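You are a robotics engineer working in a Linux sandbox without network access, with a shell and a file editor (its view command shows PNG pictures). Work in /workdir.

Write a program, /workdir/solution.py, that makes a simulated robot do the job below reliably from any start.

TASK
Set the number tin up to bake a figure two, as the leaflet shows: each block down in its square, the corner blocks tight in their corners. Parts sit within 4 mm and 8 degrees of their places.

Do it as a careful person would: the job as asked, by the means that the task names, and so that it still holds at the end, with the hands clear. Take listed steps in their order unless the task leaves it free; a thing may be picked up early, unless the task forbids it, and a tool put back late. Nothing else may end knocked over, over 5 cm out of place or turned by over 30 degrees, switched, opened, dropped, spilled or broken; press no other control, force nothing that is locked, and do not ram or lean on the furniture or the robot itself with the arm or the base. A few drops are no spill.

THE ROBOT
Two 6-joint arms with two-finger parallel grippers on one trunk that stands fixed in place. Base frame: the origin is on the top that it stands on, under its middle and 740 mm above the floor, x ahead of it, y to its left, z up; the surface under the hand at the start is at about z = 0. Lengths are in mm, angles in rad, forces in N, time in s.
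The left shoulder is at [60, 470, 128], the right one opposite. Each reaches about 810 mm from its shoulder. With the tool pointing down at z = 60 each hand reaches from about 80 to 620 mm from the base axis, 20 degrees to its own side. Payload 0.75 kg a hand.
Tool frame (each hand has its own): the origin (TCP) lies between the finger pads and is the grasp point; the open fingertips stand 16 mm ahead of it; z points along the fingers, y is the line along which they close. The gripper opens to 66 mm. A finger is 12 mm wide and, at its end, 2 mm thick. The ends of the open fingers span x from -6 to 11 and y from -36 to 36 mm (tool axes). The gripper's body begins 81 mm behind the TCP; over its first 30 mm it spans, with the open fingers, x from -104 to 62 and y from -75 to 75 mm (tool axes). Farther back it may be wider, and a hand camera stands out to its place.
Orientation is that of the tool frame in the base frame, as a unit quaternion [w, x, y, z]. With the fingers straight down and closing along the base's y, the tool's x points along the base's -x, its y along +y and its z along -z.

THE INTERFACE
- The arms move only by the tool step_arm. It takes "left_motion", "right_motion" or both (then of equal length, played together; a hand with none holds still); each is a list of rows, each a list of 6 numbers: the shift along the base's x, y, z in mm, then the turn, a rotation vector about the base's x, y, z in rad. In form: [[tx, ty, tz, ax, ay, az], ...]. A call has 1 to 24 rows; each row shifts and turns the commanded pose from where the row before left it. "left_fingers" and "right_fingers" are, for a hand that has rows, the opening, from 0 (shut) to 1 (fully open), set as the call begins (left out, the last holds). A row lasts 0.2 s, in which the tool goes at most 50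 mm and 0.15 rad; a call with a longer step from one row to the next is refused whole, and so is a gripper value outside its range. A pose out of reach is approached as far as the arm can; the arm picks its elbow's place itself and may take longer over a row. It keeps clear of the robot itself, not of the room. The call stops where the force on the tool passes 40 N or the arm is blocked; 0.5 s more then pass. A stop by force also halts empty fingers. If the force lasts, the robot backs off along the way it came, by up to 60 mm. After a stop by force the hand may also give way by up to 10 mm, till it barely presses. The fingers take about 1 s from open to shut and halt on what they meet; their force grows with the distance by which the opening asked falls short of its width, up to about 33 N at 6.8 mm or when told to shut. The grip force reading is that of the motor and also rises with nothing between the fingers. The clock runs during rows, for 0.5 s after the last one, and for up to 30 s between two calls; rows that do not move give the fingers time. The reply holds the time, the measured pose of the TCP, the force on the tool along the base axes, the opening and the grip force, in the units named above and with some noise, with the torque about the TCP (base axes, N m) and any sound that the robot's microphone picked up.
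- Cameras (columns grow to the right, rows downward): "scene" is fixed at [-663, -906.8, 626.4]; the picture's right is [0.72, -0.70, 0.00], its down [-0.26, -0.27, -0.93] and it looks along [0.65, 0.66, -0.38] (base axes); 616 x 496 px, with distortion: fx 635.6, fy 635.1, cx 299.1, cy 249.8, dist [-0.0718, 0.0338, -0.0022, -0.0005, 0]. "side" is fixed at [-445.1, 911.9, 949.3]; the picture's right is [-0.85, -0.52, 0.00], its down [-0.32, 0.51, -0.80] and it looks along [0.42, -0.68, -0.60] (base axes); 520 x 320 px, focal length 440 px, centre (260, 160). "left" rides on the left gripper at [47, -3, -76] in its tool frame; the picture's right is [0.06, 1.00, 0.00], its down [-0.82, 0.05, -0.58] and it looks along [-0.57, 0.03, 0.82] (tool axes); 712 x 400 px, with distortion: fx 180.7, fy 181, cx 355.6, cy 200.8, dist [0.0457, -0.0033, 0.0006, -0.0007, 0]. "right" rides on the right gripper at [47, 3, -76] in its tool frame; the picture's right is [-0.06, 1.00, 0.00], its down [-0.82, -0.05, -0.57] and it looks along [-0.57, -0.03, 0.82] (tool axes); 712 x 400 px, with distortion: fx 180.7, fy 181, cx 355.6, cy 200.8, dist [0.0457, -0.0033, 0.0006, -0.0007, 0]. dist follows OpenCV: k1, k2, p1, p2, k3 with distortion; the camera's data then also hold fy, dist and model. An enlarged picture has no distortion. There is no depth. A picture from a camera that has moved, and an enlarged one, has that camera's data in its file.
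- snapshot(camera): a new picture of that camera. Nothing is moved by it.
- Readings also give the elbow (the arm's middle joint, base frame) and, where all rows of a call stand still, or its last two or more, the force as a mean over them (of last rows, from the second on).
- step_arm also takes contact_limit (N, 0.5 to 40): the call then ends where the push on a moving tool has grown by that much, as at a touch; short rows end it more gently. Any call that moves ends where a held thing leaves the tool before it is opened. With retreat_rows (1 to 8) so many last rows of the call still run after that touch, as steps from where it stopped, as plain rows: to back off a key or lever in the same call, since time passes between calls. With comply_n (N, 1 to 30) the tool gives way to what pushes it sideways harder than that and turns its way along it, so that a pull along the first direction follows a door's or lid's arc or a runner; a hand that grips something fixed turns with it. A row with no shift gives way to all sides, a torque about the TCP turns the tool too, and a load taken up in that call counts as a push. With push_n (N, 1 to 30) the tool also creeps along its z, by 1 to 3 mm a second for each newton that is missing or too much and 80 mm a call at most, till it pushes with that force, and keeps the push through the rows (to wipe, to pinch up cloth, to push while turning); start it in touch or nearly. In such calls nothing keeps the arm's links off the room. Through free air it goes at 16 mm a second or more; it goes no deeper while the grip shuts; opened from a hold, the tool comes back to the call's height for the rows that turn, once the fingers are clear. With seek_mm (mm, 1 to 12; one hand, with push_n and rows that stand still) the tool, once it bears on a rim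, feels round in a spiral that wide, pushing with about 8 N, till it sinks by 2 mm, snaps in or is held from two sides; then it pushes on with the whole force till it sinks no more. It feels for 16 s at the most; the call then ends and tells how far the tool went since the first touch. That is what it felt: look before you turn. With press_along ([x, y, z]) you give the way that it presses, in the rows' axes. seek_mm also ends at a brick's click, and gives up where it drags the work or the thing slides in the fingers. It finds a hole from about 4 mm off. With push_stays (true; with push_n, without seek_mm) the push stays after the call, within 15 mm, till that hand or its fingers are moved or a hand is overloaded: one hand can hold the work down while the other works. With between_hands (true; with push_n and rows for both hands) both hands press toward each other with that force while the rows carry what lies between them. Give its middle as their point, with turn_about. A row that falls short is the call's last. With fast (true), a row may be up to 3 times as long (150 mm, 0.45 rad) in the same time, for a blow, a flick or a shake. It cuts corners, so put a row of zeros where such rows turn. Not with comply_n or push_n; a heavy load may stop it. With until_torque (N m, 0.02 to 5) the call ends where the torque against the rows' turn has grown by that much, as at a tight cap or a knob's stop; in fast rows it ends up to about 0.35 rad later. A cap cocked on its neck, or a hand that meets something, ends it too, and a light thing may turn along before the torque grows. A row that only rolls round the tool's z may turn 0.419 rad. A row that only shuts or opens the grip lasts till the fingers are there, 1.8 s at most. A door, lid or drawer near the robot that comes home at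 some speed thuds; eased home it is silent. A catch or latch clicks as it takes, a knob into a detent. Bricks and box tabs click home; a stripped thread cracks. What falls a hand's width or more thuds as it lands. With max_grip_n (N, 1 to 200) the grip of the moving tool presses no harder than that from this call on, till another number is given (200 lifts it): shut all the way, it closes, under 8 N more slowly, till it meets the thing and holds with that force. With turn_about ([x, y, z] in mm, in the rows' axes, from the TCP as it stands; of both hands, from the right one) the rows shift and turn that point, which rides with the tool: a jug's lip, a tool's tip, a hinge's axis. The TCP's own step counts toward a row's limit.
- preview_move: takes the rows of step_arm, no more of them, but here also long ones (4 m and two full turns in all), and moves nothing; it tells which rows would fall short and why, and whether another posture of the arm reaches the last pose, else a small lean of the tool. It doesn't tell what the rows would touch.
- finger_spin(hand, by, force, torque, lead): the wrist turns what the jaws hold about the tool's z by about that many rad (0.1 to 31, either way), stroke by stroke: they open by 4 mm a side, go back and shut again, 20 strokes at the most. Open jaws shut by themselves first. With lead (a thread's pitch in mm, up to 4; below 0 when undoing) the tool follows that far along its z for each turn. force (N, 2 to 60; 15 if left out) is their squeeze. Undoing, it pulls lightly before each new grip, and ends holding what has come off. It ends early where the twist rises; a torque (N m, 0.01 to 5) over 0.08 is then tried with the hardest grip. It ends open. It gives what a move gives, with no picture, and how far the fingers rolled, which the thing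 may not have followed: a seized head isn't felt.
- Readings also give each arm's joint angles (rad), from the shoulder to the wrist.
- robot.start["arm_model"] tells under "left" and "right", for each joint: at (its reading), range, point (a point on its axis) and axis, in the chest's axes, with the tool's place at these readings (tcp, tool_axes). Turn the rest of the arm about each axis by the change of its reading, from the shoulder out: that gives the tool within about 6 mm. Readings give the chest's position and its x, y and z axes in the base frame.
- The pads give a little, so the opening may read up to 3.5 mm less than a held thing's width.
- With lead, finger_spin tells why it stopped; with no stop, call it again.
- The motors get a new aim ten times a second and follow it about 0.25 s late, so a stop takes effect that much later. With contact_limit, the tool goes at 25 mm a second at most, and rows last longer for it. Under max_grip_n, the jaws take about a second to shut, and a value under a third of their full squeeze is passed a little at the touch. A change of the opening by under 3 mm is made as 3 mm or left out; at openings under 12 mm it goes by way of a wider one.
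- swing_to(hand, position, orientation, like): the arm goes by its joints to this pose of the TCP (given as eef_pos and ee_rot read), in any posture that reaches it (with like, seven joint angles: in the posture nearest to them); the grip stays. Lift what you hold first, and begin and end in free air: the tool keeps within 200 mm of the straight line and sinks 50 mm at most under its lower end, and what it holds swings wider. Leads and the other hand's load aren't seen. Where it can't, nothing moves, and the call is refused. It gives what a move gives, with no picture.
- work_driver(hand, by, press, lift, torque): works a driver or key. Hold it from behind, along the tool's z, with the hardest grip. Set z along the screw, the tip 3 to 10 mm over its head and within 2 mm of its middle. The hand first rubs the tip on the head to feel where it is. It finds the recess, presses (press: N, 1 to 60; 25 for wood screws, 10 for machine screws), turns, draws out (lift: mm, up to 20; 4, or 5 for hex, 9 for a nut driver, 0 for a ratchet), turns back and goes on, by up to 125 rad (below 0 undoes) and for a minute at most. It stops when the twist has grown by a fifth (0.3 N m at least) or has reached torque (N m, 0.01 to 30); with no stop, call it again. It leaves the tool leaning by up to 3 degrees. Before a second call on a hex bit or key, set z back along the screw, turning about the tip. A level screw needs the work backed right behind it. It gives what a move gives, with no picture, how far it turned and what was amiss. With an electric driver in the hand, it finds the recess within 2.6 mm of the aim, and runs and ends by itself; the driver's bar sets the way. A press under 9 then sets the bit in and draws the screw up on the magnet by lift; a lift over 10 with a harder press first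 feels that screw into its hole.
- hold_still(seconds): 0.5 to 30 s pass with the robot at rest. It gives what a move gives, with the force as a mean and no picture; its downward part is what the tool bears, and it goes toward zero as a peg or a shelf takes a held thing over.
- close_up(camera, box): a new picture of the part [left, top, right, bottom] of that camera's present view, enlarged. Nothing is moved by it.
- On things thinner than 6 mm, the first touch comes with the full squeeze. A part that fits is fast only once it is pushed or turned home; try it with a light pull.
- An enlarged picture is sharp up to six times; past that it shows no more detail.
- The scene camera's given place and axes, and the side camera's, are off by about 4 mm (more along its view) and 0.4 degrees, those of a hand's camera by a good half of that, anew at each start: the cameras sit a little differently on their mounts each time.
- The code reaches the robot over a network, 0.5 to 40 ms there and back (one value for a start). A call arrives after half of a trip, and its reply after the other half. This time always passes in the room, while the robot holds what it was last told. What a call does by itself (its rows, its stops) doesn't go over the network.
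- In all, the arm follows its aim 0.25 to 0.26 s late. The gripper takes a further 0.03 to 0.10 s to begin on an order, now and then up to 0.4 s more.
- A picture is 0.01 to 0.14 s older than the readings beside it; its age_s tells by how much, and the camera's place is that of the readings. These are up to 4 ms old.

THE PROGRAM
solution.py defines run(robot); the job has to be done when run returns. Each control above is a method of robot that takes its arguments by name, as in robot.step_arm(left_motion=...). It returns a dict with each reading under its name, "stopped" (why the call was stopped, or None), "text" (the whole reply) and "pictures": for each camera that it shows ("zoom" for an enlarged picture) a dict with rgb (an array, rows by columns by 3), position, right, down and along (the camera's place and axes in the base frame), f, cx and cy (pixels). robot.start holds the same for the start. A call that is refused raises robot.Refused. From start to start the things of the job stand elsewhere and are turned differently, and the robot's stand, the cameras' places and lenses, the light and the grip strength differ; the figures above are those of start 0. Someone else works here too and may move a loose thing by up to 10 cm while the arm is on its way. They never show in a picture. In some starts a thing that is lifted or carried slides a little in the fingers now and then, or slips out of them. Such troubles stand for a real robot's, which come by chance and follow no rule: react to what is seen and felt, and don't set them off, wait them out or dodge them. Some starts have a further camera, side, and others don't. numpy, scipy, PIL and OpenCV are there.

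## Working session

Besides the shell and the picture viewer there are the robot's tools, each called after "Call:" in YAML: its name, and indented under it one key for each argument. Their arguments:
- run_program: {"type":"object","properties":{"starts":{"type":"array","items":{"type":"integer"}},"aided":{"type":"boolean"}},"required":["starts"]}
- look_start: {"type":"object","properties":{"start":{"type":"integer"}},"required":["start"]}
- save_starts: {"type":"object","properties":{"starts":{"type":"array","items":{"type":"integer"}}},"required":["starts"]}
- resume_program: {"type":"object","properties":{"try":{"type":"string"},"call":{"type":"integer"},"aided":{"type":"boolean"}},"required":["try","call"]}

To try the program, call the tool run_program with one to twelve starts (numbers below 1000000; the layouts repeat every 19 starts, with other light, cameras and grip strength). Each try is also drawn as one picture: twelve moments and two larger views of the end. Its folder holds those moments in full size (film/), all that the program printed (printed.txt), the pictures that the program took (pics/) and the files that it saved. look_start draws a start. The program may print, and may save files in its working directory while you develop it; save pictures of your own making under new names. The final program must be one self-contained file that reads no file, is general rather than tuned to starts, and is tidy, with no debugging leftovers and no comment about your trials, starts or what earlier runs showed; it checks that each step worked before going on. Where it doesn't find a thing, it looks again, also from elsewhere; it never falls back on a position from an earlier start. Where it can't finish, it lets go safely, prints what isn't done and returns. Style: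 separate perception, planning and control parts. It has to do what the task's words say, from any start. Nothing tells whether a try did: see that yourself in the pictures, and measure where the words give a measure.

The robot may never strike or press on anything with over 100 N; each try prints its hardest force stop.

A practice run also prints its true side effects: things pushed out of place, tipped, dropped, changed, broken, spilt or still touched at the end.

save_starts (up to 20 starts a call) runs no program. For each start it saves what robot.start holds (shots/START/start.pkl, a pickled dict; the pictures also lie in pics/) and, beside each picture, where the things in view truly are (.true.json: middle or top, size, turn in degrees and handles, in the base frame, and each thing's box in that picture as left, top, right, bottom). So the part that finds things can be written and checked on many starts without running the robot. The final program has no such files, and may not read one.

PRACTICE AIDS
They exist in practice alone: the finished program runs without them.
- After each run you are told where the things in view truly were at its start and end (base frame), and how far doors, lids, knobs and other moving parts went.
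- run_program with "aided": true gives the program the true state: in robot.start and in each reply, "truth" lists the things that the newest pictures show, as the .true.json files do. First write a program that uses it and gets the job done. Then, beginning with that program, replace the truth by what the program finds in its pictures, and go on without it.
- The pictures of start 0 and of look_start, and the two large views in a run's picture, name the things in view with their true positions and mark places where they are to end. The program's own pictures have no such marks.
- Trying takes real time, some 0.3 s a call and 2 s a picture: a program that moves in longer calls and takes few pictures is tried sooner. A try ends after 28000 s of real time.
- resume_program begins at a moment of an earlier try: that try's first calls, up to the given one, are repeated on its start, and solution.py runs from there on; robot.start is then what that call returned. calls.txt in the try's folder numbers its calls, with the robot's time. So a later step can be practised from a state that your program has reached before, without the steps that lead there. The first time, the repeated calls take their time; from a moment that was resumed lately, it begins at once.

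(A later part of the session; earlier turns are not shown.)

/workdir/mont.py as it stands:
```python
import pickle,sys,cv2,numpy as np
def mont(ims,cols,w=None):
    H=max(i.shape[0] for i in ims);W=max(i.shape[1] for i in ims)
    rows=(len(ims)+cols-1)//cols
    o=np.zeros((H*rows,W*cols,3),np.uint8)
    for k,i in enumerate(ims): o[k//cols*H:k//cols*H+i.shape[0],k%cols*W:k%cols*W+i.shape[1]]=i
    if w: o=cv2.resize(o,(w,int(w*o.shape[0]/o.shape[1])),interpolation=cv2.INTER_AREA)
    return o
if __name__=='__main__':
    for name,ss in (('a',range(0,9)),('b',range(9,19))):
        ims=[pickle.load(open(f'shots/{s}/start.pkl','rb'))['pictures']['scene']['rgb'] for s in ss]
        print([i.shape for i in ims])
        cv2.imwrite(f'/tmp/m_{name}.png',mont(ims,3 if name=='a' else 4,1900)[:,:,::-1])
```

```bash
cd /workdir; ls runs; cat runs/006_start4/printed.txt | cut -c1-200
```

```text
002_start4
003_start4
004_start1
005_start4
006_start4
right cmd [ -96.9 -184.8   63.7] [ 0.8  -0.46 -0.23] got [ -93.6 -181.2   68.1] [ 1.03 -0.57 -0.46] at [ 253.3 -246.4  284.4] F [2.4, 3.2, 1.3] None 2.1
left cmd [ 13.5 -62.2 -62.3] [-0.57 -0.46  0.34] got [ 11.2 -57.  -62.9] [-0.11 -0.11  0.11] at [327.7 100.2 219.4] F [-3.3, 5.6, -2.3] None 3.3
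left cmd [0. 0. 0.] [0. 0. 0.] got [ 0.4 -0.7 -0.2] [ 0.   -0.    0.11] at [328.1  99.5 219.2] F [-3.8, 5.5, -2.7] None 4.0
left cmd [0. 0. 0.] [0. 0. 0.] got [ 0.  -0.2  0.1] [-0.11  0.    0.  ] at [328.1  99.3 219.3] F [-3.5, 5.8, -2.5] None 4.7
left cmd [0. 0. 0.] [0. 0. 0.] got [ 0.1 -0.1  0. ] [0. 0. 0.] at [328.2  99.2 219.3] F [-3.4, 4.0, -1.2] None 5.5
left cmd [1. 0. 0.] [0. 0. 0.] got [ 0.9 -1.  -0.1] [-0.   -0.11 -0.  ] at [329.1  98.2 219.2] F [-4.1, 5.4, -1.6] None 6.2
left cmd [1. 0. 0.] [0. 0. 0.] got [ 0.  -0.1  0. ] [0. 0. 0.] at [329.1  98.1 219.2] F [-4.5, 5.3, -3.6] None 6.9
left cmd [1. 0. 0.] [0. 0. 0.] got [ 1.1 -1.5 -0.1] [-0.11 -0.11 -0.  ] at [330.2  96.6 219.1] F [-4.5, 5.9, -2.8] None 7.7
left cmd [1. 0. 0.] [0. 0. 0.] got [ 0.8 -0.8 -0.1] [-0.11  0.   -0.11] at [331.   95.8 219. ] F [-4.7, 5.9, -3.9] None 8.4
left cmd [1. 0. 0.] [0. 0. 0.] got [1.9 0.  1. ] [0. 0. 0.] at [332.9  95.8 220. ] F [-4.5, 5.9, -3.5] None 9.1
left cmd [-1.  0.  0.] [0. 0. 0.] got [0.1 0.  0.1] [0. 0. 0.] at [333.   95.8 220.1] F [-1.8, 3.0, -1.0] None 9.8
left cmd [-1.  0.  0.] [0. 0. 0.] got [0. 0. 0.] [0. 0. 0.] at [333.   95.8 220.1] F [0.5, -0.9, 0.5] None 10.6
left cmd [-1.  0.  0.] [0. 0. 0.] got [-0.2  0.2 -0.6] [ 0.11 -0.    0.11] at [332.8  96.  219.5] F [2.5, -3.6, 3.3] None 11.3
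left cmd [-1.  0.  0.] [0. 0. 0.] got [-0.7  0.4 -1.5] [ 0.23  0.11 -0.  ] at [332.1  96.4 218. ] F [2.6, -4.6, 3.6] None 12.0
left cmd [-1.  0.  0.] [0. 0. 0.] got [-1.3 -0.2 -1.8] [0.11 0.23 0.  ] at [330.8  96.2 216.2] F [3.6, -4.5, 3.2] None 12.8
left cmd [-1.  0.  0.] [0. 0. 0.] got [-0.7 -0.6 -0.3] [0. 0. 0.] at [330.1  95.6 215.9] F [5.0, -5.4, 2.2] None 13.5
left cmd [-1.  0.  0.] [0. 0. 0.] got [-1.2  0.1 -1.1] [0.11 0.11 0.  ] at [328.9  95.7 214.8] F [4.6, -6.5, 2.5] None 14.2
left cmd [3. 0. 0.] [0. 0. 0.] got [0. 0. 0.] [0. 0. 0.] at [328.9  95.7 214.8] F [-2.5, 1.6, -1.7] None 14.9
left cmd [3. 0. 0.] [0. 0. 0.] got [2.7 0.8 1.5] [-0.23 -0.23 -0.  ] at [331.6  96.5 216.3] F [-3.1, 4.4, -2.7] None 15.7
left cmd [-3.  0.  0.] [0. 0. 0.] got [0.1 0.  0.1] [0. 0. 0.] at [331.7  96.5 216.4] F [1.7, -2.4, 1.0] None 16.4
left cmd [0. 1. 0.] [0. 0. 0.] got [-0.1  0.   0. ] [0. 0. 0.] at [331.6  96.5 216.4] F [2.2, -1.8, 1.3] None 17.1
left cmd [0. 1. 0.] [0. 0. 0.] got [0. 0. 0.] [0. 0. 0.] at [331.6  96.5 216.4] F [4.1, -4.2, 2.5] None 17.9
left cmd [0. 1. 0.] [0. 0. 0.] got [-0.6  0.7 -1.3] [ 0.23 -0.   -0.  ] at [331.   97.2 215.1] F [4.7, -5.8, 3.0] None 18.6
left cmd [0. 1. 0.] [0. 0. 0.] got [-0.4  0.3 -2.5] [0.23 0.23 0.  ] at [330.6  97.5 212.6] F [4.7, -6.7, 1.9] None 19.3
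left cmd [0. 1. 0.] [0. 0. 0.] got [-0.3  0.4 -0.8] [0.11 0.11 0.  ] at [330.3  97.9 211.8] F [5.5, -8.1, 2.9] None 20.1
left cmd [ 0. -1.  0.] [0. 0. 0.] got [0.  0.1 0.1] [-0.   -0.11 -0.  ] at [330.3  98.  211.9] F [2.8, -5.4, 1.1] None 20.8
left cmd [ 0. -1.  0.] [0. 0. 0.] got [0.  0.  0.1] [0. 0. 0.] at [330.3  98.  212. ] F [1.7, -2.5, 1.1] None 21.5
left cmd [ 0. -1.  0.] [0. 0. 0.] got [0.  0.  0.2] [-0.11  0.    0.  ] at [330.3  98.  212.2] F [-0.1, 1.6, -2.2] None 22.2
left cmd [ 0. -1.  0.] [0. 0. 0.] got [ 0.6 -0.6  1.8] [-0.23 -0.23 -0.  ] at [330.9  97.4 214. ] F [-1.9, 4.6, -3.2] None 23.0
left cmd [ 0. -1.  0.] [0. 0. 0.] got [-0.5 -0.8  0.6] [-0.11  0.    0.  ] at [330.4  96.6 214.6] F [-2.8, 3.8, -2.9] None 23.7
left cmd [ 0. -1.  0.] [0. 0. 0.] got [ 0.3 -0.3  2.7] [-0.23 -0.11  0.  ] at [330.7  96.3 217.3] F [-3.7, 4.6, -2.7] None 24.4
left cmd [ 0. -1.  0.] [0. 0. 0.] got [-0.3 -1.   1.1] [-0.   -0.11 -0.  ] at [330.4  95.3 218.4] F [-3.7, 5.9, -2.6] None 25.1
left cmd [0. 3. 0.] [0. 0. 0.] got [-0.1  0.1 -0.3] [0.   0.11 0.  ] at [330.3  95.4 218.1] F [3.1, -5.1, 2.0] None 25.9
left cmd [0. 3. 0.] [0. 0. 0.] got [-0.4  2.  -4. ] [ 0.46  0.23 -0.11] at [329.9  97.4 214.1] F [4.1, -6.7, 2.0] None 26.6
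left cmd [ 0. -3.  0.] [0. 0. 0.] got [0.  0.1 0.1] [ 0.   -0.    0.11] at [329.9  97.5 214.2] F [-2.3, 3.4, -2.6] None 27.3
left cmd [0. 0. 1.] [0. 0. 0.] got [0.  0.  0.2] [0. 0. 0.] at [329.9  97.5 214.4] F [-1.7, 1.8, -3.1] None 28.1
left cmd [0. 0. 1.] [0. 0. 0.] got [ 0.4 -0.2  2.4] [-0.23  0.    0.  ] at [330.3  97.3 216.8] F [-2.2, 3.5, -3.0] None 28.8
left cmd [0. 0. 1.] [0. 0. 0.] got [ 0.1 -0.3  1.8] [-0.   -0.11 -0.  ] at [330.4  97.  218.6] F [-2.5, 4.2, -2.4] None 29.5
left cmd [0. 0. 1.] [0. 0. 0.] got [-0.1  0.1  1.5] [-0.11  0.    0.  ] at [330.3  97.1 220.1] F [-3.0, 4.0, -4.0] None 30.3
left cmd [0. 0. 1.] [0. 0. 0.] got [ 0.2 -0.2  0.5] [0. 0. 0.] at [330.5  96.9 220.6] F [-1.5, 1.6, -1.7] None 31.0
left cmd [ 0.  0. -1.] [0. 0. 0.] got [0.  0.  0.1] [0. 0. 0.] at [330.5  96.9 220.7] F [-0.9, 2.3, -0.6] None 31.7
left cmd [ 0.  0. -1.] [0. 0. 0.] got [ 0.  -0.1  0. ] [0. 0. 0.] at [330.5  96.8 220.7] F [2.5, -2.3, 1.6] None 32.4
left cmd [ 0.  0. -1.] [0. 0. 0.] got [ 0.1 -0.2 -0.1] [-0.11 -0.11 -0.  ] at [330.6  96.6 220.6] F [1.1, 0.1, -0.2] None 33.2
left cmd [ 0.  0. -1.] [0. 0. 0.] got [ 0.2 -0.4 -0.9] [-0.   -0.11 -0.  ] at [330.8  96.2 219.7] F [2.9, -3.7, 3.1] None 33.9
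left cmd [ 0.  0. -1.] [0. 0. 0.] got [-0.1  0.2 -1.9] [0.   0.11 0.  ] at [330.7  96.4 217.8] F [2.7, -4.4, 3.3] None 34.6
left cmd [ 0.  0. -1.] [0. 0. 0.] got [ 0.1 -0.2 -0.1] [0. 0. 0.] at [330.8  96.2 217.7] F [3.6, -3.2, 2.1] None 35.4
left cmd [ 0.  0. -1.] [0. 0. 0.] got [ 0.1 -0.4 -0.5] [-0.11 -0.11 -0.  ] at [330.9  95.8 217.2] F [2.5, -3.0, 2.6] None 36.1
left cmd [0. 0. 3.] [0. 0. 0.] got [0.  0.1 0. ] [0. 0. 0.] at [330.9  95.9 217.2] F [0.2, -1.5, -0.3] None 36.8
left cmd [0. 0. 3.] [0. 0. 0.] got [-0.7  1.   2.2] [0.23 0.23 0.  ] at [330.2  96.9 219.4] F [-3.6, 5.5, -4.2] None 37.5
left cmd [ 0.  0. -3.] [0. 0. 0.] got [ 0.3 -0.4  0.1] [-0.11 -0.11 -0.  ] at [330.5  96.5 219.5] F [1.7, -1.6, 1.2] None 38.3
left cmd [0. 0. 0.] [1. 0. 0.] got [ 1.1  0.7 -0.2] [ 0.23 -0.34 -0.  ] at [331.6  97.2 219.3] F [-0.2, 2.2, -0.4] None 39.0
left cmd [0. 0. 0.] [1. 0. 0.] got [-2.1  0.9  1.2] [1.26 0.34 0.12] at [329.5  98.1 220.5] F [-3.8, 6.1, -3.5] None 39.7
left cmd [0. 0. 0.] [1. 0. 0.] got [ 1.2  0.  -0.1] [ 1.03 -0.34 -0.01] at [330.7  98.1 220.4] F [-3.5, 5.4, -2.5] None 40.5
left cmd [0. 0. 0.] [-1.  0.  0.] got [ 0.3 -1.6 -0.5] [-0.46 -0.11 -0.12] at [331.   96.5 219.9] F [2.1, -3.5, 3.4] None 41.2
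left cmd [0. 0. 0.] [-1.  0.  0.] got [ 0.3 -1.8 -5.5] [-0.69  0.57  0.01] at [331.3  94.7 214.4] F [4.2, -6.5, 3.0] None 41.9
left cmd [0. 0. 0.] [-1.  0.  0.] got [-0.3  0.4 -2.2] [-0.8   0.23  0.01] at [331.   95.1 212.2] F [3.9, -6.8, 2.1] None 42.8
left cmd [0. 0. 0.] [0. 1. 0.] got [-0.7  1.3  0.3] [-0.11  0.69  0.01] at [330.3  96.4 212.5] F [-1.3, 2.8, -3.2] None 43.5
left cmd [0. 0. 0.] [0. 1. 0.] got [-1.2  0.   2.2] [-0.34  0.69  0.01] at [329.1  96.4 214.7] F [-3.1, 4.3, -3.0] None 44.2
left cmd [0. 0. 0.] [0. 1. 0.] got [0.2 0.8 6. ] [-0.23  0.92  0.12] at [329.3  97.2 220.7] F [-5.4, 5.8, -3.9] None 44.9
left cmd [0. 0. 0.] [ 0. -1.  0.] got [ 2.2 -0.1 -1.4] [ 0.   -0.57  0.11] at [331.5  97.1 219.3] F [3.3, -4.2, 2.2] None 45.7
left cmd [0. 0. 0.] [ 0. -1.  0.] got [ 0.2 -1.2 -5.6] [ 0.35 -0.57  0.11] at [331.7  95.9 213.7] F [4.9, -6.0, 2.0] None 46.4
left cmd [0. 0. 0.] [ 0. -1.  0.] got [ 0.7 -0.1 -2.3] [ 0.23 -0.69 -0.01] at [332.4  95.8 211.4] F [6.0, -7.7, 2.2] None 47.1
left cmd [0. 0. 0.] [0. 0. 1.] got [-0.2 -0.1  0.1] [ 0.01 -0.12  1.03] at [332.2  95.7 211.5] F [3.8, -4.6, 0.5] None 47.9
left cmd [0. 0. 0.] [0. 0. 1.] got [-0.2  0.1  0.2] [ 0.   -0.    0.57] at [332.   95.8 211.7] F [0.9, -1.5, -1.2] None 48.6
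left cmd [0. 0. 0.] [0. 0. 1.] got [-0.1 -0.1  0.2] [ 0.12 -0.12  0.91] at [331.9  95.7 211.9] F [1.0, -1.9, -1.4] None 49.3
left cmd [0. 0. 0.] [ 0.  0. -1.] got [-0.3  0.3  0.3] [-0.    0.   -0.11] at [331.6  96.  212.2] F [3.1, -2.9, 0.5] None 50.0
left cmd [0. 0. 0.] [ 0.  0. -1.] got [0.1 0.1 0.1] [-0.01 -0.1  -1.49] at [331.7  96.1 212.3] F [2.9, -3.6, 0.4] None 50.8
left cmd [0. 0. 0.] [ 0.  0. -1.] got [0.  0.1 0.2] [-0.12  0.   -0.69] at [331.7  96.2 212.5] F [2.2, -3.3, 0.0] None 51.5
left cmd [-1.7 -1.2  7.5] [-0.8  -0.69 -0.46] got [-0.6 -1.1  2.2] [-0.23 -0.23 -0.34] at [331.1  95.1 214.7] F [1.3, -1.3, -2.3] None 52.2
pic 2.740086555480957
left cmd [48.9 -0.1  5.3] [-0.59 19.54 -0.01] got [44.5  2.9 16.7] [-1.73 17.37  0.44] at [375.6  98.  231.4] F [-5.4, 5.4, -2.6] None 53.4
pic 3.051210403442383
left cmd [   4.4   42.  -101.4] [  1.15 -17.83  -0.46] got [   5.1   40.9 -107.8] [  1.51 -16.57  -1.11] at [380.7 138.9 123.6] F [6.2, -5.8, -0.1] None 54.9
pic 2.9765241146087646
left cmd [ -0.7 -43.9   6.4] [-0.46 -1.26  0.57] got [ -3.1 -42.2  12.2] [-1.27 -2.17  0.23] at [377.6  96.7 135.8] F [-4.5, 4.2, -1.9] None 55.8
pic 2.9534857273101807
left cmd [-97.6  -1.7  -5.8] [0.8  0.92 0.34] got [-96.7  -4.6 -10.2] [1.72 1.03 0.12] at [280.9  92.1 125.6] F [3.8, -6.9, 0.3] None 57.2
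pic 3.378626585006714
left cmd [ -0.9 -47.1   4.4] [-0.92 -0.11  0.23] got [ -0.7 -42.7   8.4] [-1.49 -0.8   0.34] at [280.2  49.4 134. ] F [-2.3, 5.4, -1.7] None 58.2
pic 2.706831693649292
left cmd [ -0.2  -4.4 -34. ] [ 0.57  0.69 -0.11] got [  1.3  -5.9 -27.6] [0.11 0.46 0.11] at [281.5  43.5 106.4] F [0.9, -1.1, 1.1] None 59.2
pic 2.727886199951172
left cmd [48.5 51.5 23.6] [ 0.34  0.4  44.77] got [46.3 49.2  9.9] [ 1.64  0.63 44.8 ] at [327.8  92.7 116.3] F [5.2, -7.2, 0.8] None 61.2
pic 2.6949563026428223
left cmd [ 2.2  2.3 13.7] [ -1.39   0.3  -90.02] got [ 1.1  4.6 12.9] [ -2.87   2.86 -90.05] at [328.9  97.3 129.2] F [0.0, 0.4, -3.3] None 64.6
pic 3.224574089050293
left cmd [ 1.1 -2.3  0.8] [ -1.66  -2.16 -44.92] got [ 3.9 -2.8  2.8] [ -2.64  -0.87 -44.4 ] at [332.8  94.5 132. ] F [4.0, -4.7, -0.1] None 66.5
pic 2.7874252796173096
left cmd [-2.8  0.5 -2. ] [ -0.22  -1.62 -45.48] got [-2.4  1.5 -1.5] [ -1.14  -0.21 -45.44] at [330.4  96.  130.5] F [5.2, -6.3, 0.6] None 68.5
pic 2.7400400638580322
left cmd [-0.4 -1.  -0.5] [ 1.5  -1.03 89.97] got [-1.   0.5  5. ] [ 2.35 -3.44 89.31] at [329.4  96.5 135.5] F [-2.3, 5.2, -2.4] None 71.9
pic 3.7958052158355713
left cmd [ 0.6 -1.5 -5.5] [ -2.17  -1.97 135.62] got [-2.3 -4.5 -0.4] [ -0.8   -3.97 135.24] at [327.1  92.  135.1] F [1.0, 1.3, 1.3] None 76.5
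pic 2.9510583877563477
left cmd [  2.9 158.   64.9] [ -1.78   1.14 -89.67] got [  7.2 154.6  60. ] [ -2.77   2.48 -88.72] at [334.3 246.6 195.1] F [4.5, -3.7, 0.6] None 79.9
pic 3.747345447540283
left cmd [-21.3  67.4 -65.1] [-0.23 -1.49 -0.92] got [-25.8  68.9 -62. ] [-0.69 -1.15 -1.14] at [308.5 315.5 133.1] F [3.4, -3.0, 0.4] None 81.2
pic 2.556118965148926
left cmd [-58.5  34.5 146.9] [ 0.46 -0.34  0.23] got [-53.8  34.5 144.2] [ 0.34 -0.   -0.  ] at [254.7 350.  277.3] F [0.4, 0.5, -3.7] None 83.0
right cmd [ 78.9 344.3 -65.2] [-0.34  0.    0.34] got [ 54.1 239.7 -48.1] [-0.11 -0.12  0.69] at [305.2  -9.6 237.1] F [-1.5, -3.1, -0.6] None 85.4
pic 3.0384674072265625
right cmd [ 74.8 104.6 -17.1] [-0.29 20.11 -0.3 ] got [ 0.1  0.1 -0.5] [-0.11 -0.   -0.  ] at [305.3  -9.5 236.6] F [-1.3, -3.3, -0.1] None 86.2
pic 2.385085105895996
right cmd [  74.7  149.5 -106.6] [-0.11  0.11 -0.34] got [-0.1  0.2 -1.6] [-0.11  0.11  0.  ] at [305.2  -9.3 235. ] F [-1.4, -2.4, 0.2] None 87.0
pic 2.4558072090148926
right cmd [  74.8  104.3 -105. ] [ 0.    0.   -0.34] got [ 1.3  1.9 -3.1] [ 0.11 -0.11 -0.  ] at [306.5  -7.4 231.9] F [-0.6, -1.1, 0.6] None 87.7
pic 2.383467197418213
right cmd [ -26.5  102.4 -101.9] [-0.11  0.11 -0.34] got [-1.5  6.4 -8.1] [0. 0. 0.] at [305.   -1.  223.8] F [-1.1, -2.9, -0.3] None 88.5
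pic 2.499660015106201
right cmd [-25.   46.  -93.8] [-0.11  0.11 -0.34] got [-26.1  42.9 -90.7] [ 0.23 -0.11 -0.46] at [278.9  41.9 133.1] F [0.0, 0.4, 1.7] None 89.9
pic 2.650099992752075
right cmd [51.1 53.1 -3.1] [-0.42  0.08 45.11] got [10.3 11.7 -3.8] [-0.25  0.2  10.21] at [289.2  53.6 129.3] F [-1.4, -3.2, 0.0] None 90.9
pic 3.3942079544067383
right cmd [40.8 41.4  0.7] [ -0.11   0.05 -55.1 ] got [ 0.5 -0.4 -2.2] [-0.25  0.21 -1.15] at [289.7  53.2 127.1] F [-1.0, -3.6, -0.7] None 91.7
pic 2.7770578861236572
right cmd [40.3 41.8  2.9] [ 0.26 -0.09 81.05] got [ 0.8  0.5 -0.1] [ 0.13 -0.1   3.11] at [290.5  53.7 127. ] F [-0.3, -1.8, 1.0] None 92.5
pic 2.6393353939056396
right cmd [  39.5 -153.7   73. ] [  0.    -0.11 -12.06] got [  44.  -151.3   68.2] [ -0.39   0.31 -12.29] at [334.5 -97.6 195.2] F [4.9, 6.5, 1.6] None 94.5
pic 2.499328851699829
right cmd [-30.5  48.6 -65.2] [ 0.34 -0.46  0.23] got [-30.6  47.1 -55.3] [ 1.03 -1.03  0.57] at [303.9 -50.5 139.9] F [1.1, 0.5, 1.9] None 95.8
pic 2.7486836910247803
right cmd [ -45.9 -182.5   -9.9] [-0.69  0.57 -0.34] got [ -48.1 -183.4  -11.8] [-1.03  0.91 -0.23] at [ 255.8 -233.9  128.1] F [2.0, 4.1, 0.2] None 97.8
pic 3.127112865447998
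```

```bash
cd /workdir; ls runs/006_start4 | head; python3 -c "
import cv2,pickle
from mont import mont
s,log=pickle.load(open('runs/006_start4/log.pkl','rb'))
print(len(log), log[1][2]['rgb'].shape, {k:v for k,v in log[1][2].items() if k!='rgb'})
ims=[l[2]['rgb'][:,:,::-1] for l in log]
cv2.imwrite('/tmp/z.png',mont([ims[i] for i in (0,1,2,3,8,9,12,13,18,19,28,29)],2))
"
```

```text
calls.txt
film
film.png
log.pkl
pics
printed.txt
solution.py
54 (398, 712, 3) {'position': array([284. ,  91.3, 290.1]), 'right': array([-0.0611,  0.9981,  0.0115]), 'down': array([0.8209, 0.0437, 0.5694]), 'along': array([ 0.5678,  0.0441, -0.822 ]), 'f': 375.3, 'cx': 354.5, 'cy': 397.5, 'age_s': 0.034}
```

View /tmp/z.png

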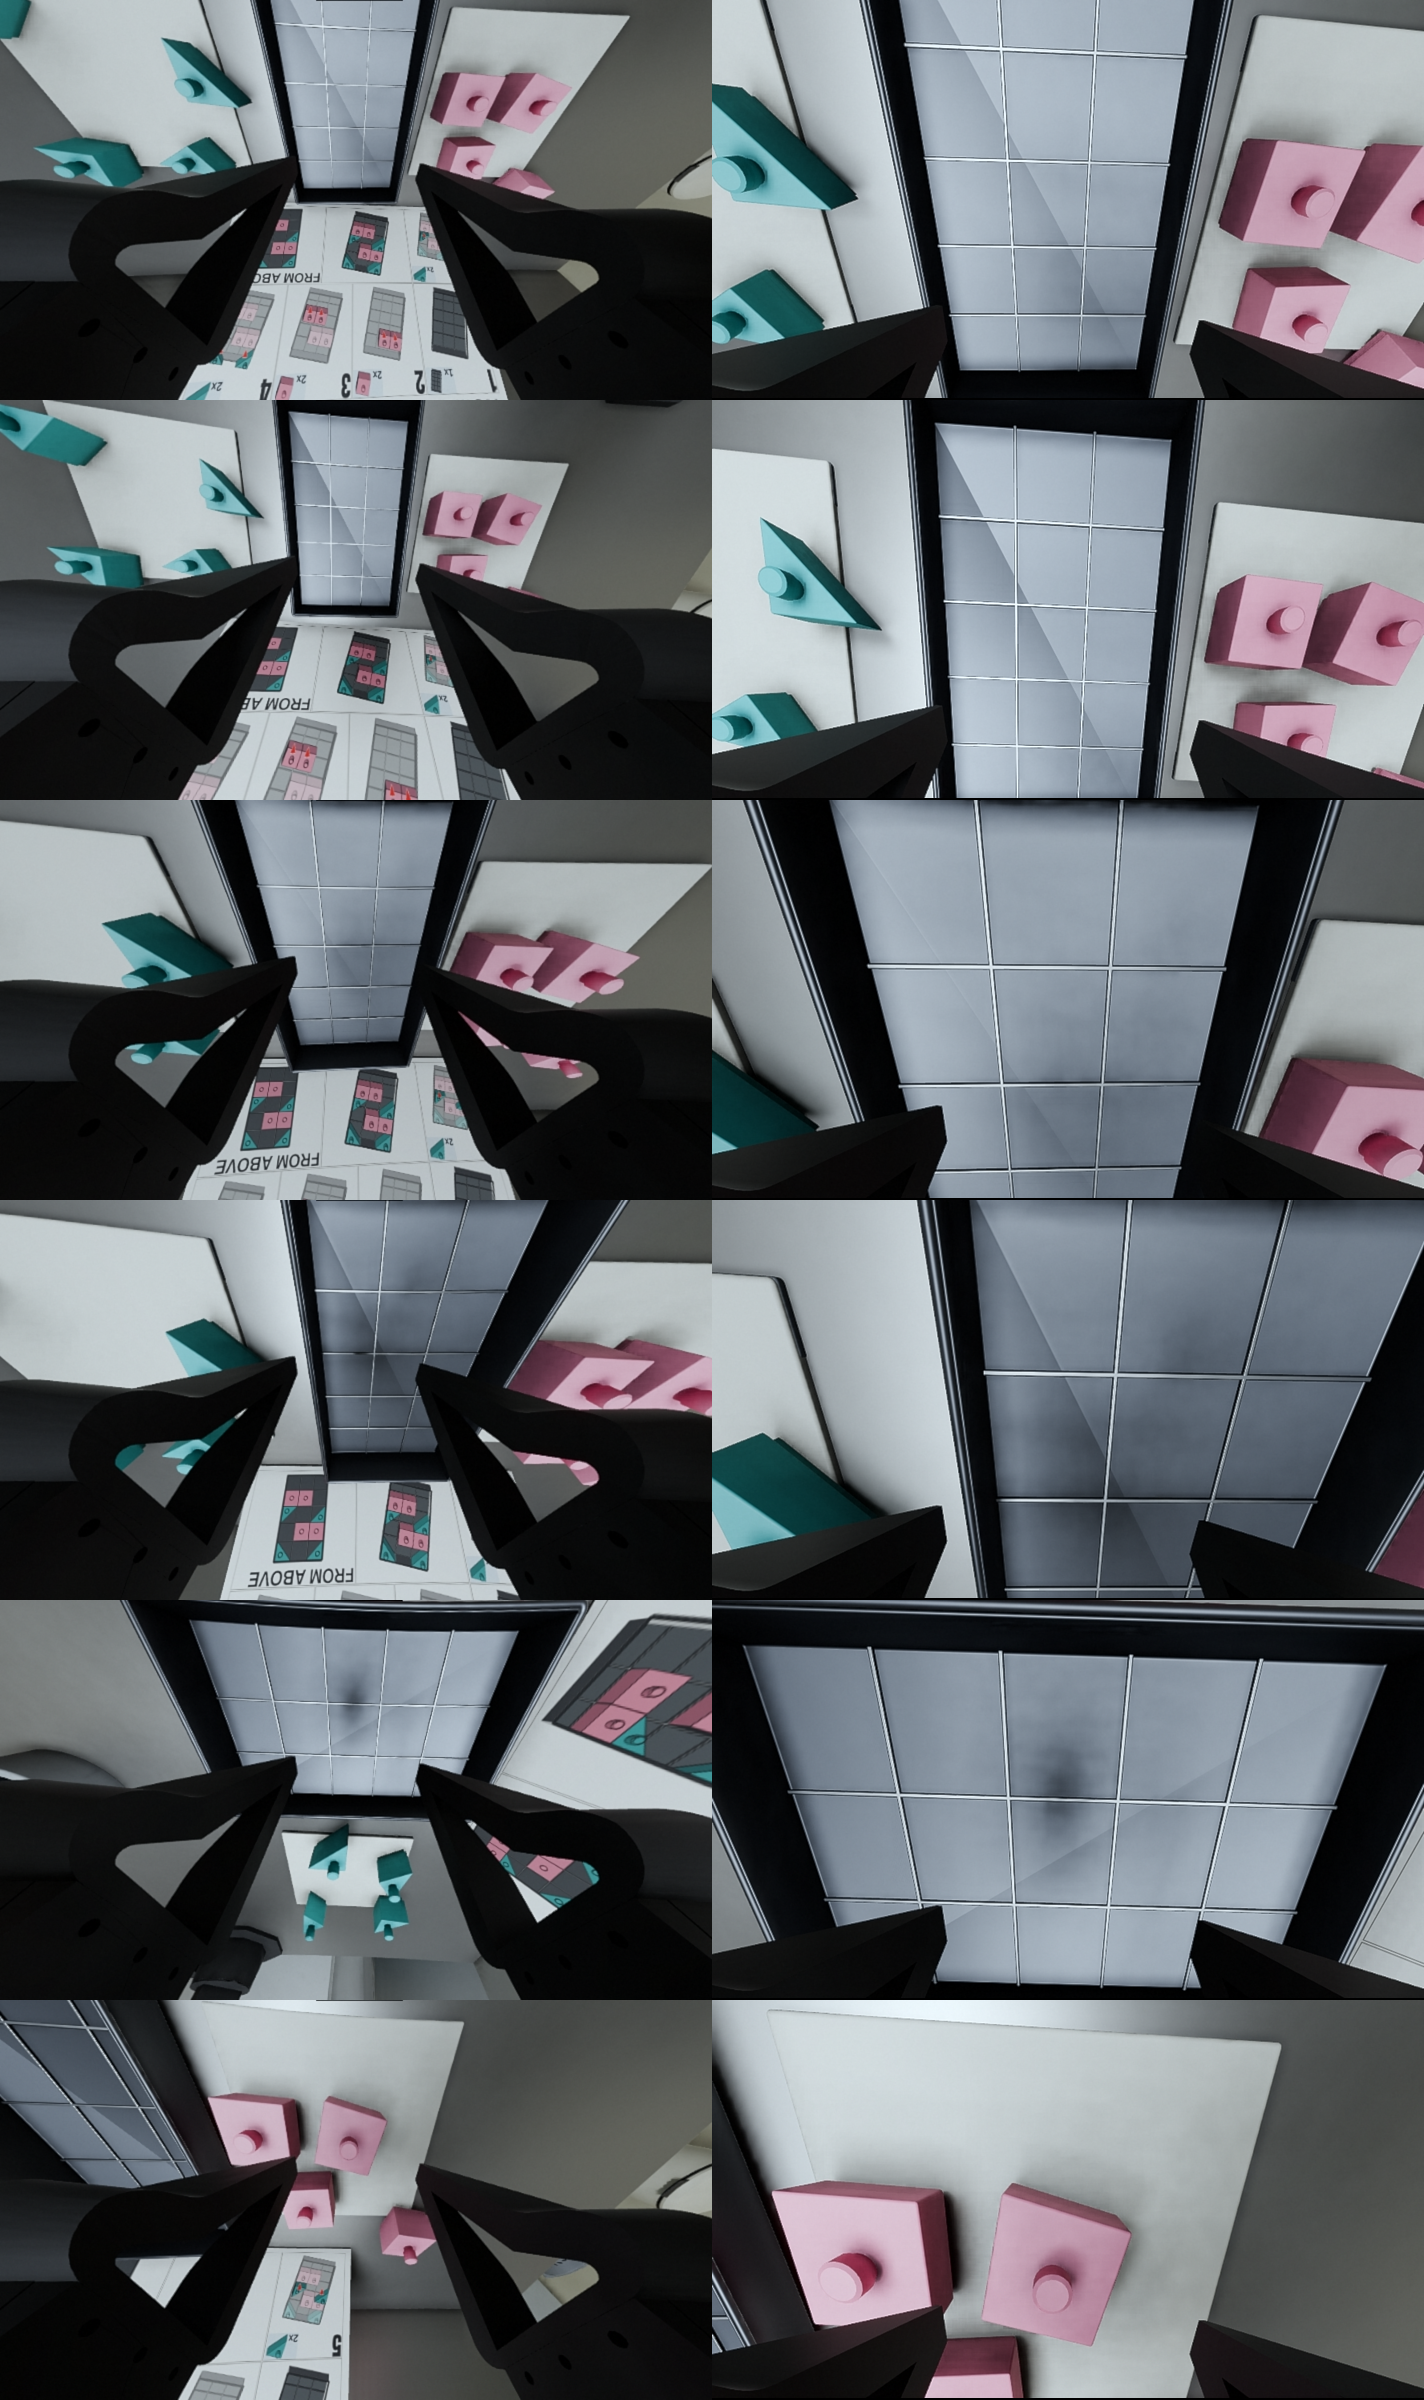

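```bash
cd /workdir; python3 -c "
import cv2,pickle
from mont import mont
ims=[]
for s in range(19):
    p=pickle.load(open(f'shots/{s}/start.pkl','rb'))['pictures']
    h='left' if s not in(1,2,7,3,4) else 'right'
    ims.append(p[h]['rgb'][:220,60:660,::-1])
cv2.imwrite('/tmp/z.png',mont(ims[:18],3))
"
```

```text
(no output)
```

View /tmp/z.png

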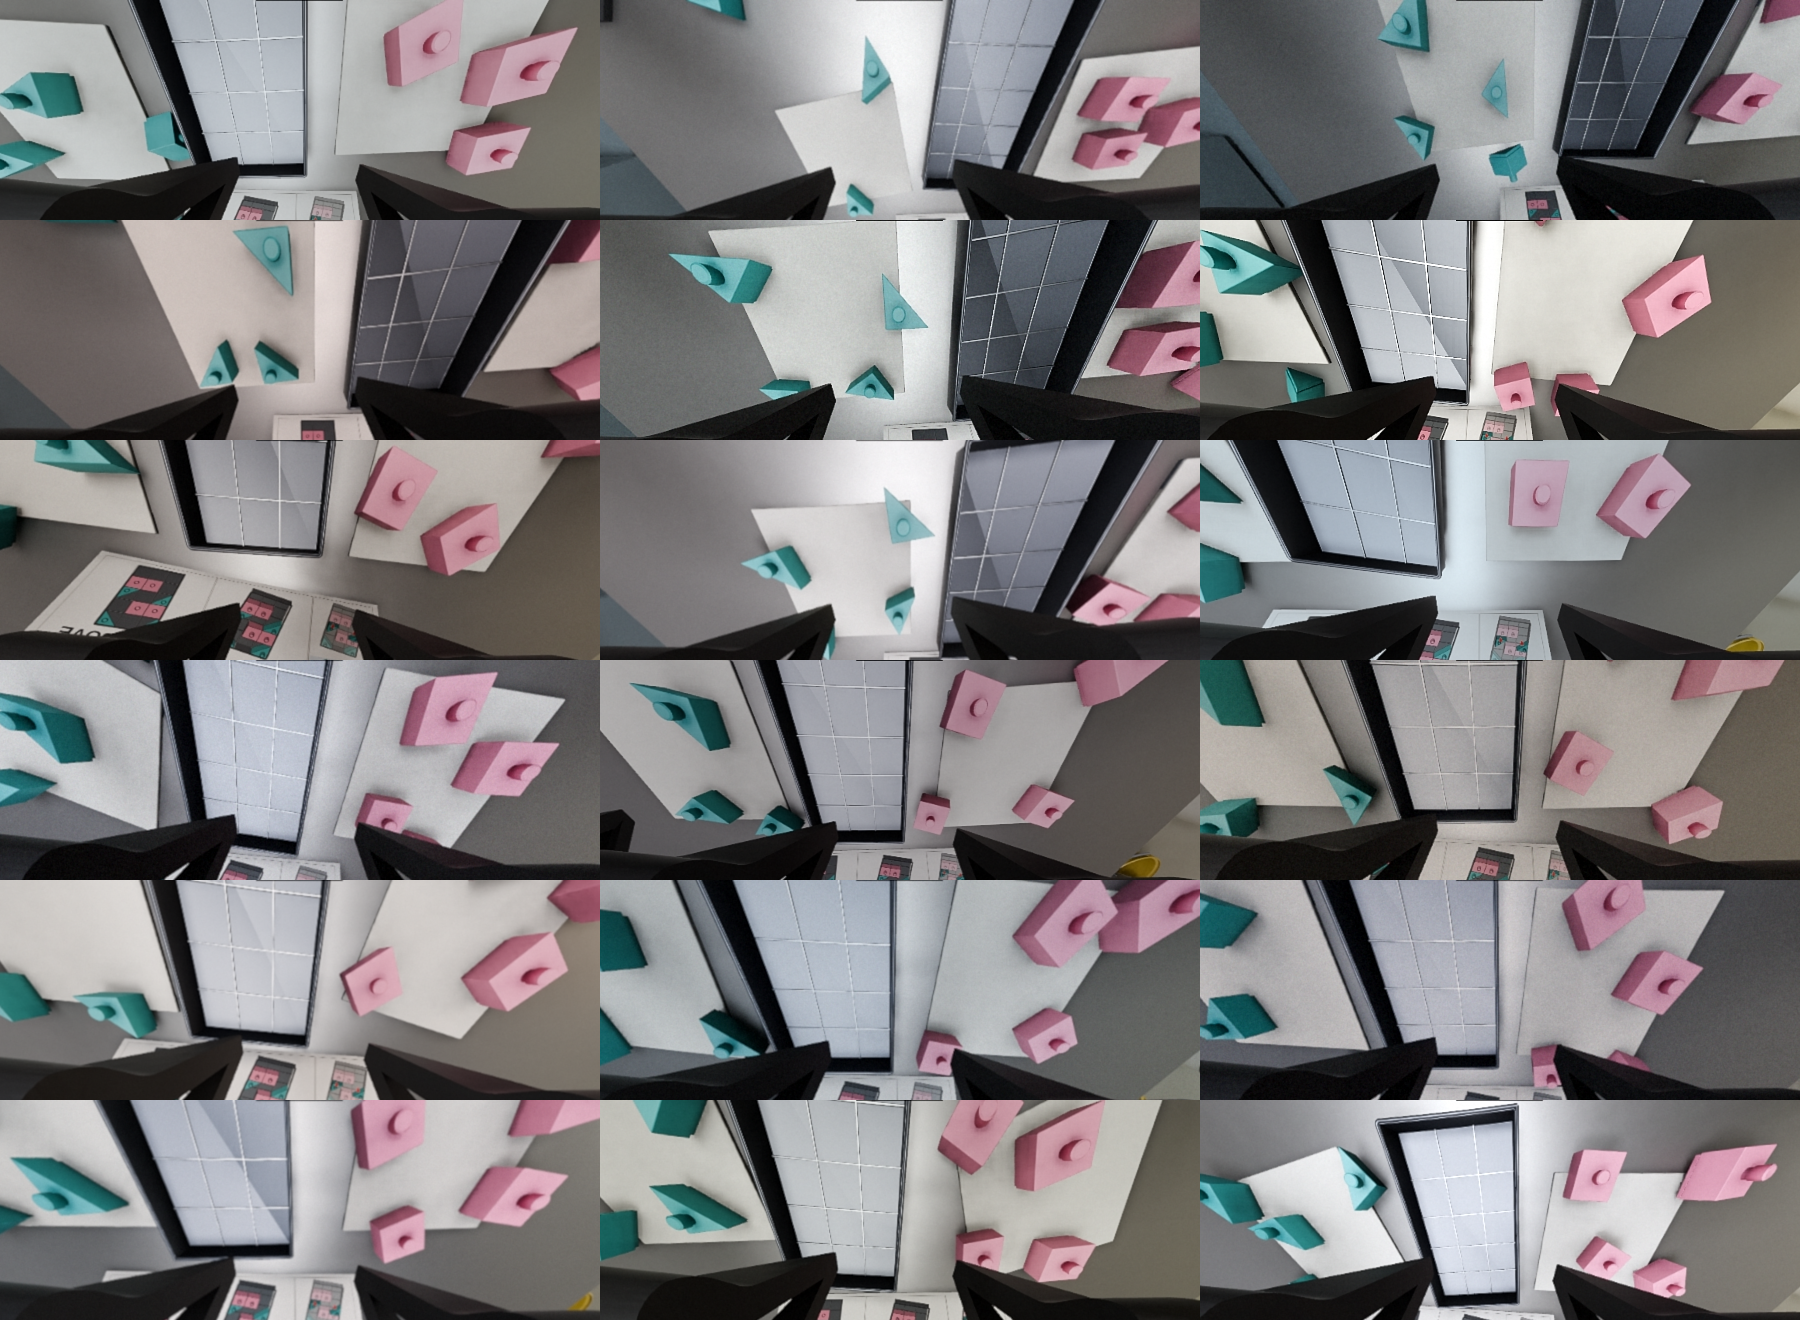

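```bash
mkdir -p /workdir/dev; cd /workdir; python3 -c "
import cv2,pickle
from mont import mont
s,log=pickle.load(open('runs/006_start4/log.pkl','rb'))
up=lambda i,x,y,w,h,k:cv2.resize(log[i][2]['rgb'][y:y+h,x:x+w,::-1],None,fx=k,fy=k,interpolation=cv2.INTER_CUBIC)
cv2.imwrite('/tmp/z.png',mont([up(9,20,0,180,120,4),up(13,180,20,180,120,4),up(19,0,0,180,120,4),up(13,540,130,172,120,4)],2))
"
```

```text
(no output)
```

View /tmp/z.png

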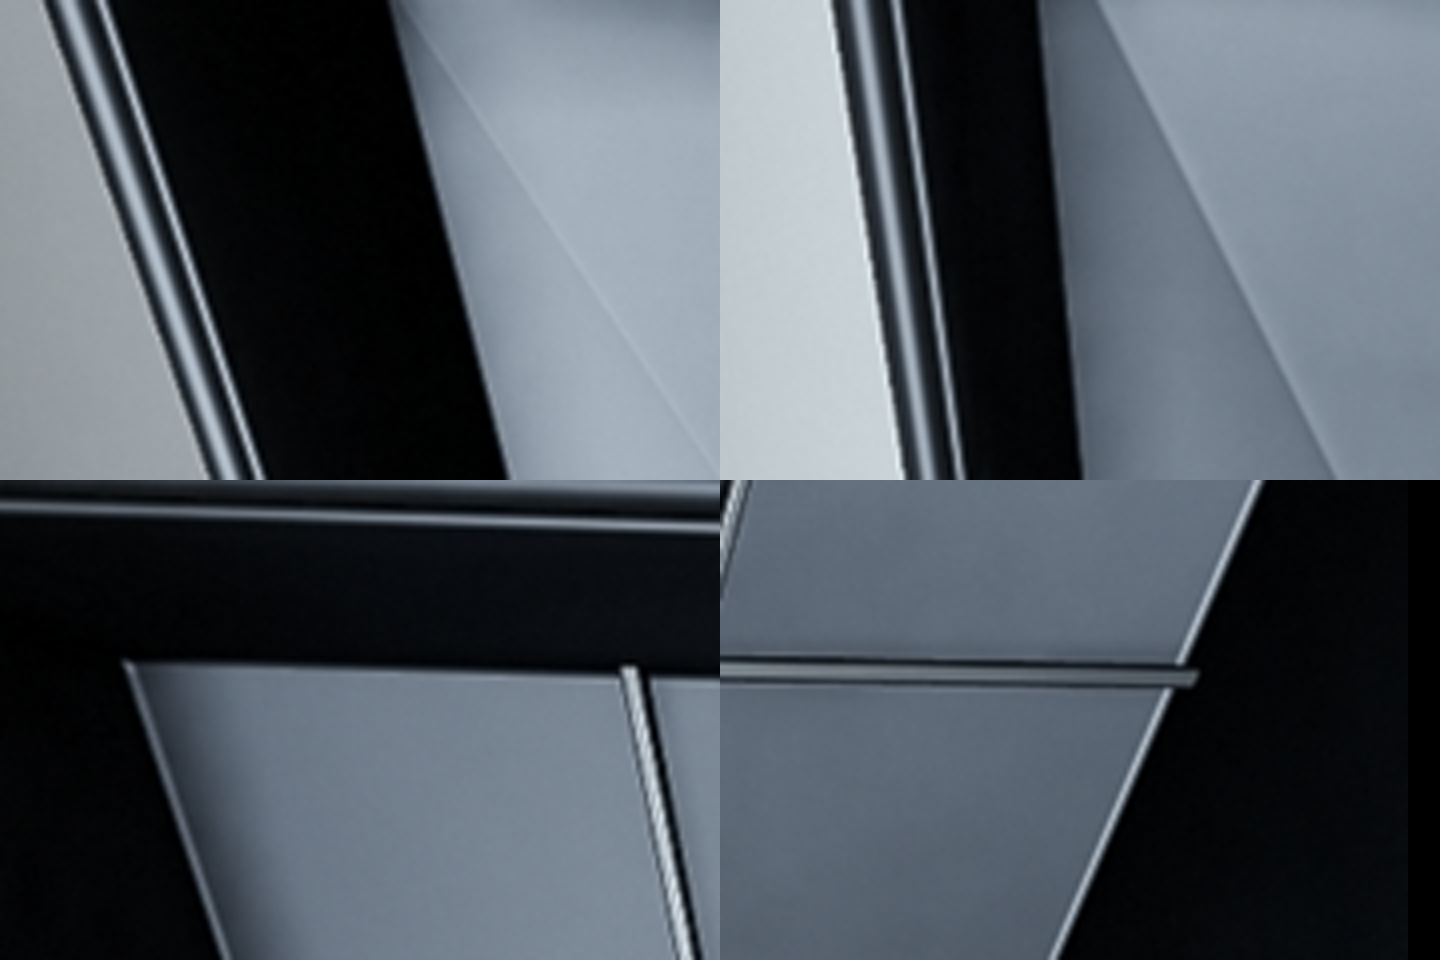

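```bash
cd /workdir/dev; cat > p0_base.py <<'E'
"""Sets the number tin up for a figure two with two arms and their hand cameras.

Lengths are in mm and angles in rad. A pose is a 4 x 4 matrix. The parts of this file:
geometry and the things' shapes, perception, planning, control, and the job itself.
"""
from dataclasses import dataclass, field

import cv2
import numpy as np
from scipy.ndimage import gaussian_filter1d
from scipy.spatial.transform import Rotation

# ======================================================================================
# Geometry
# ======================================================================================

X, Y, Z = np.eye(3)
DEG = np.pi / 180


def unit(v):
    v = np.asarray(v, float)
    return v / np.maximum(np.linalg.norm(v, axis=-1, keepdims=True), 1e-12)


def turn(vector):
    """The rotation matrix of a rotation vector."""
    return Rotation.from_rotvec(vector).as_matrix()


def turn_vector(matrix):
    return Rotation.from_matrix(matrix).as_rotvec()


def turn_between(a, b):
    """The smallest rotation that takes direction a to direction b."""
    axis = np.cross(unit(a), unit(b))
    return turn(unit(axis) * np.arctan2(np.linalg.norm(axis), unit(a) @ unit(b)))


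def angle_between(a, b):
    return float(np.arccos(np.clip(unit(a) @ unit(b), -1, 1)))


def wrap(angle, period=2 * np.pi):
    return (angle + period / 2) % period - period / 2


def pose(position=(0, 0, 0), rotation=None):
    result = np.eye(4)
    result[:3, 3] = position
    if rotation is not None:
        result[:3, :3] = rotation
    return result


def flat_pose(x, y, z, yaw):
    return pose((x, y, z), turn(Z * yaw))


def inverse(t):
    return pose(-t[:3, :3].T @ t[:3, 3], t[:3, :3].T)


def apply(t, points):
    return np.asarray(points, float) @ t[:3, :3].T + t[:3, 3]


def shifted(t, shift):
    return pose(t[:3, 3] + shift, t[:3, :3])


def yaw_of(t):
    return float(np.arctan2(t[1, 0] - t[0, 1], t[0, 0] + t[1, 1]))


def difference(a, b):
    """The shift and the turn (a rotation vector) that take pose a to pose b."""
    return b[:3, 3] - a[:3, 3], turn_vector(b[:3, :3] @ a[:3, :3].T)


def blend(a, b, share):
    shift, spin = difference(a, b)
    return pose(a[:3, 3] + share * shift, turn(share * spin) @ a[:3, :3])


def grid(*axes):
    return np.stack(np.meshgrid(*axes, indexing="ij"), -1).reshape(-1, len(axes))


def spaced(a, b, step, margin=0.0):
    """Points along the segment from a to b that keep a margin from its ends."""
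    a, b = np.asarray(a, float), np.asarray(b, float)
    length = np.linalg.norm(b - a)
    count = max(2, int(round((length - 2 * margin) / step)) + 1)
    return a + np.linspace(margin, length - margin, count)[:, None] * (b - a) / length


class Prism:
    """An upright convex solid over a counter-clockwise outline."""

    def __init__(self, outline, low, high):
        self.outline, self.low, self.high = np.asarray(outline, float), low, high
        sides = np.roll(self.outline, -1, 0) - self.outline
        outward = unit(np.c_[sides[:, 1], -sides[:, 0], np.zeros(len(sides))])
        self.normals = np.vstack([outward, Z, -Z])
        self.offsets = np.r_[np.sum(outward[:, :2] * self.outline, 1), high, -low]
        self.corners = np.array([[*p, z] for z in (low, high) for p in self.outline])

    @classmethod
    def box(cls, low, high):
        (x0, y0, z0), (x1, y1, z1) = low, high
        return cls([(x0, y0), (x1, y0), (x1, y1), (x0, y1)], z0, z1)

    @classmethod
    def cylinder(cls, centre, radius, low, high, sides=12):
        angles = np.arange(sides) * 2 * np.pi / sides
        return cls(np.asarray(centre) + radius * np.c_[np.cos(angles), np.sin(angles)], low, high)

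    def inset(self, by):
        """The outline moved inward by the same distance on every side."""
        normals, offsets = self.normals[:-2, :2], self.offsets[:-2] - by
        return np.array([np.linalg.solve(normals[[i - 1, i]], offsets[[i - 1, i]])
                         for i in range(len(offsets))])

    def distance(self, points):
        """A lower bound of the points' distance from the solid, below 0 inside it."""
        return np.max(points @ self.normals.T - self.offsets, -1)

    def hides(self, eye, points, grow=0.0):
        """Whether the solid, grown on all sides, lies between the eye and each point."""
        rate = (points - eye) @ self.normals.T
        rate[np.abs(rate) < 1e-9] = 1e-9
        crossing = (self.offsets + grow - self.normals @ eye) / rate
        enter = np.max(np.where(rate < 0, crossing, 0.0), 1)
        leave = np.min(np.where(rate > 0, crossing, 1.0), 1)
        return enter < leave
E
cat > fit0.py <<'E'
from p0_base import *
import pickle, json
class Cam:
    def __init__(s,p):
        R=np.c_[p['right'],p['down'],p['along']]; u,_,vt=np.linalg.svd(R)
        s.pose=pose(p['position'],u@vt); s.f=np.array([p['f'],p.get('fy',p['f'])]); s.c=np.array([p['cx'],p['cy']])
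        s.dist=p.get('dist'); s.rgb=p['rgb'].astype(np.float32); s.gray=s.rgb.mean(2)
    def px(s,P):
        xy=P[...,:2]/np.maximum(P[...,2:],1e-3)
        if s.dist is not None:
            k1,k2,p1,p2,_=s.dist; x,y=xy[...,0],xy[...,1]; r=np.minimum(x*x+y*y,6.5); g=1+k1*r+k2*r*r
            xy=np.stack([x*g+2*p1*x*y+p2*(r+2*x*x),y*g+p1*(r+2*y*y)+2*p2*x*y],-1)
        return xy*s.f+s.c
def samp(img,uv):
    return cv2.remap(img,uv[...,0].astype(np.float32),uv[...,1].astype(np.float32),cv2.INTER_LINEAR,borderMode=cv2.BORDER_REPLICATE)
P0=dict(hx=130,hy=78,zf=1.5,zr=4.5,rx=26,ry=26,bead=1.5,br=2.0,top=0.6,zt=50)
def tin_feats(eye,P):
    F=[]
    hx,hy=P['hx'],P['hy']
    for n,t,h,l in ((X,Y,hx,hy),(-X,-Y,hx,hy),(Y,-X,hy,hx),(-Y,X,hy,hx)):
        q=spaced(n*h-t*l,n*h+t*l,4,5); 
        F.append((q+Z*P['zf'],t,0))
        c=q+n*P['bead']+Z*(50-P['br'])
        v=c-eye; m=unit(np.cross(v,t)); m*=np.sign(m@n+1e-9)[:,None]
        F.append((c+m*P['br'],t,1))
        F.append((q+n*P['top']+Z*P['zt'],t,3))
    for k in(-1,1): F.append((spaced([-hx,k*P['ry'],P['zr']],[hx,k*P['ry'],P['zr']],4,4),X,2))
    for k in(-3,-1,1,3): F.append((spaced([k*P['rx'],-hy,P['zr']],[k*P['rx'],hy,P['zr']],4,4),Y,2))
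    return np.vstack([f[0] for f in F]),np.vstack([np.tile(f[1],(len(f[0]),1)) for f in F]),np.concatenate([[f[2]]*len(f[0]) for f in F])
E
python3 - <<'E'
import pickle,cv2,numpy as np,sys
sys.path.insert(0,'/workdir')
from fit0 import *
s,log=pickle.load(open('../runs/006_start4/log.pkl','rb'))
tin=flat_pose(330,95,0,2*DEG)
ims=[]
for i in (1,9,19,41):
    c=Cam(log[i][2]); T=inverse(c.pose)@tin
    Xs,Ts,K=tin_feats(inverse(T)[:3,3],P0)
    uv=c.px(apply(T,Xs)); im=log[i][2]['rgb'][:,:,::-1].copy()
    for u,k in zip(uv,K):
        if abs(u).max()<2000: cv2.circle(im,(int(u[0]),int(u[1])),1,[(0,0,255),(0,255,0),(0,255,255),(255,0,0)][k],-1)
    ims.append(im)
from mont import mont
cv2.imwrite('/tmp/z.png',mont(ims,2))
E
```

```text
(no output)
```

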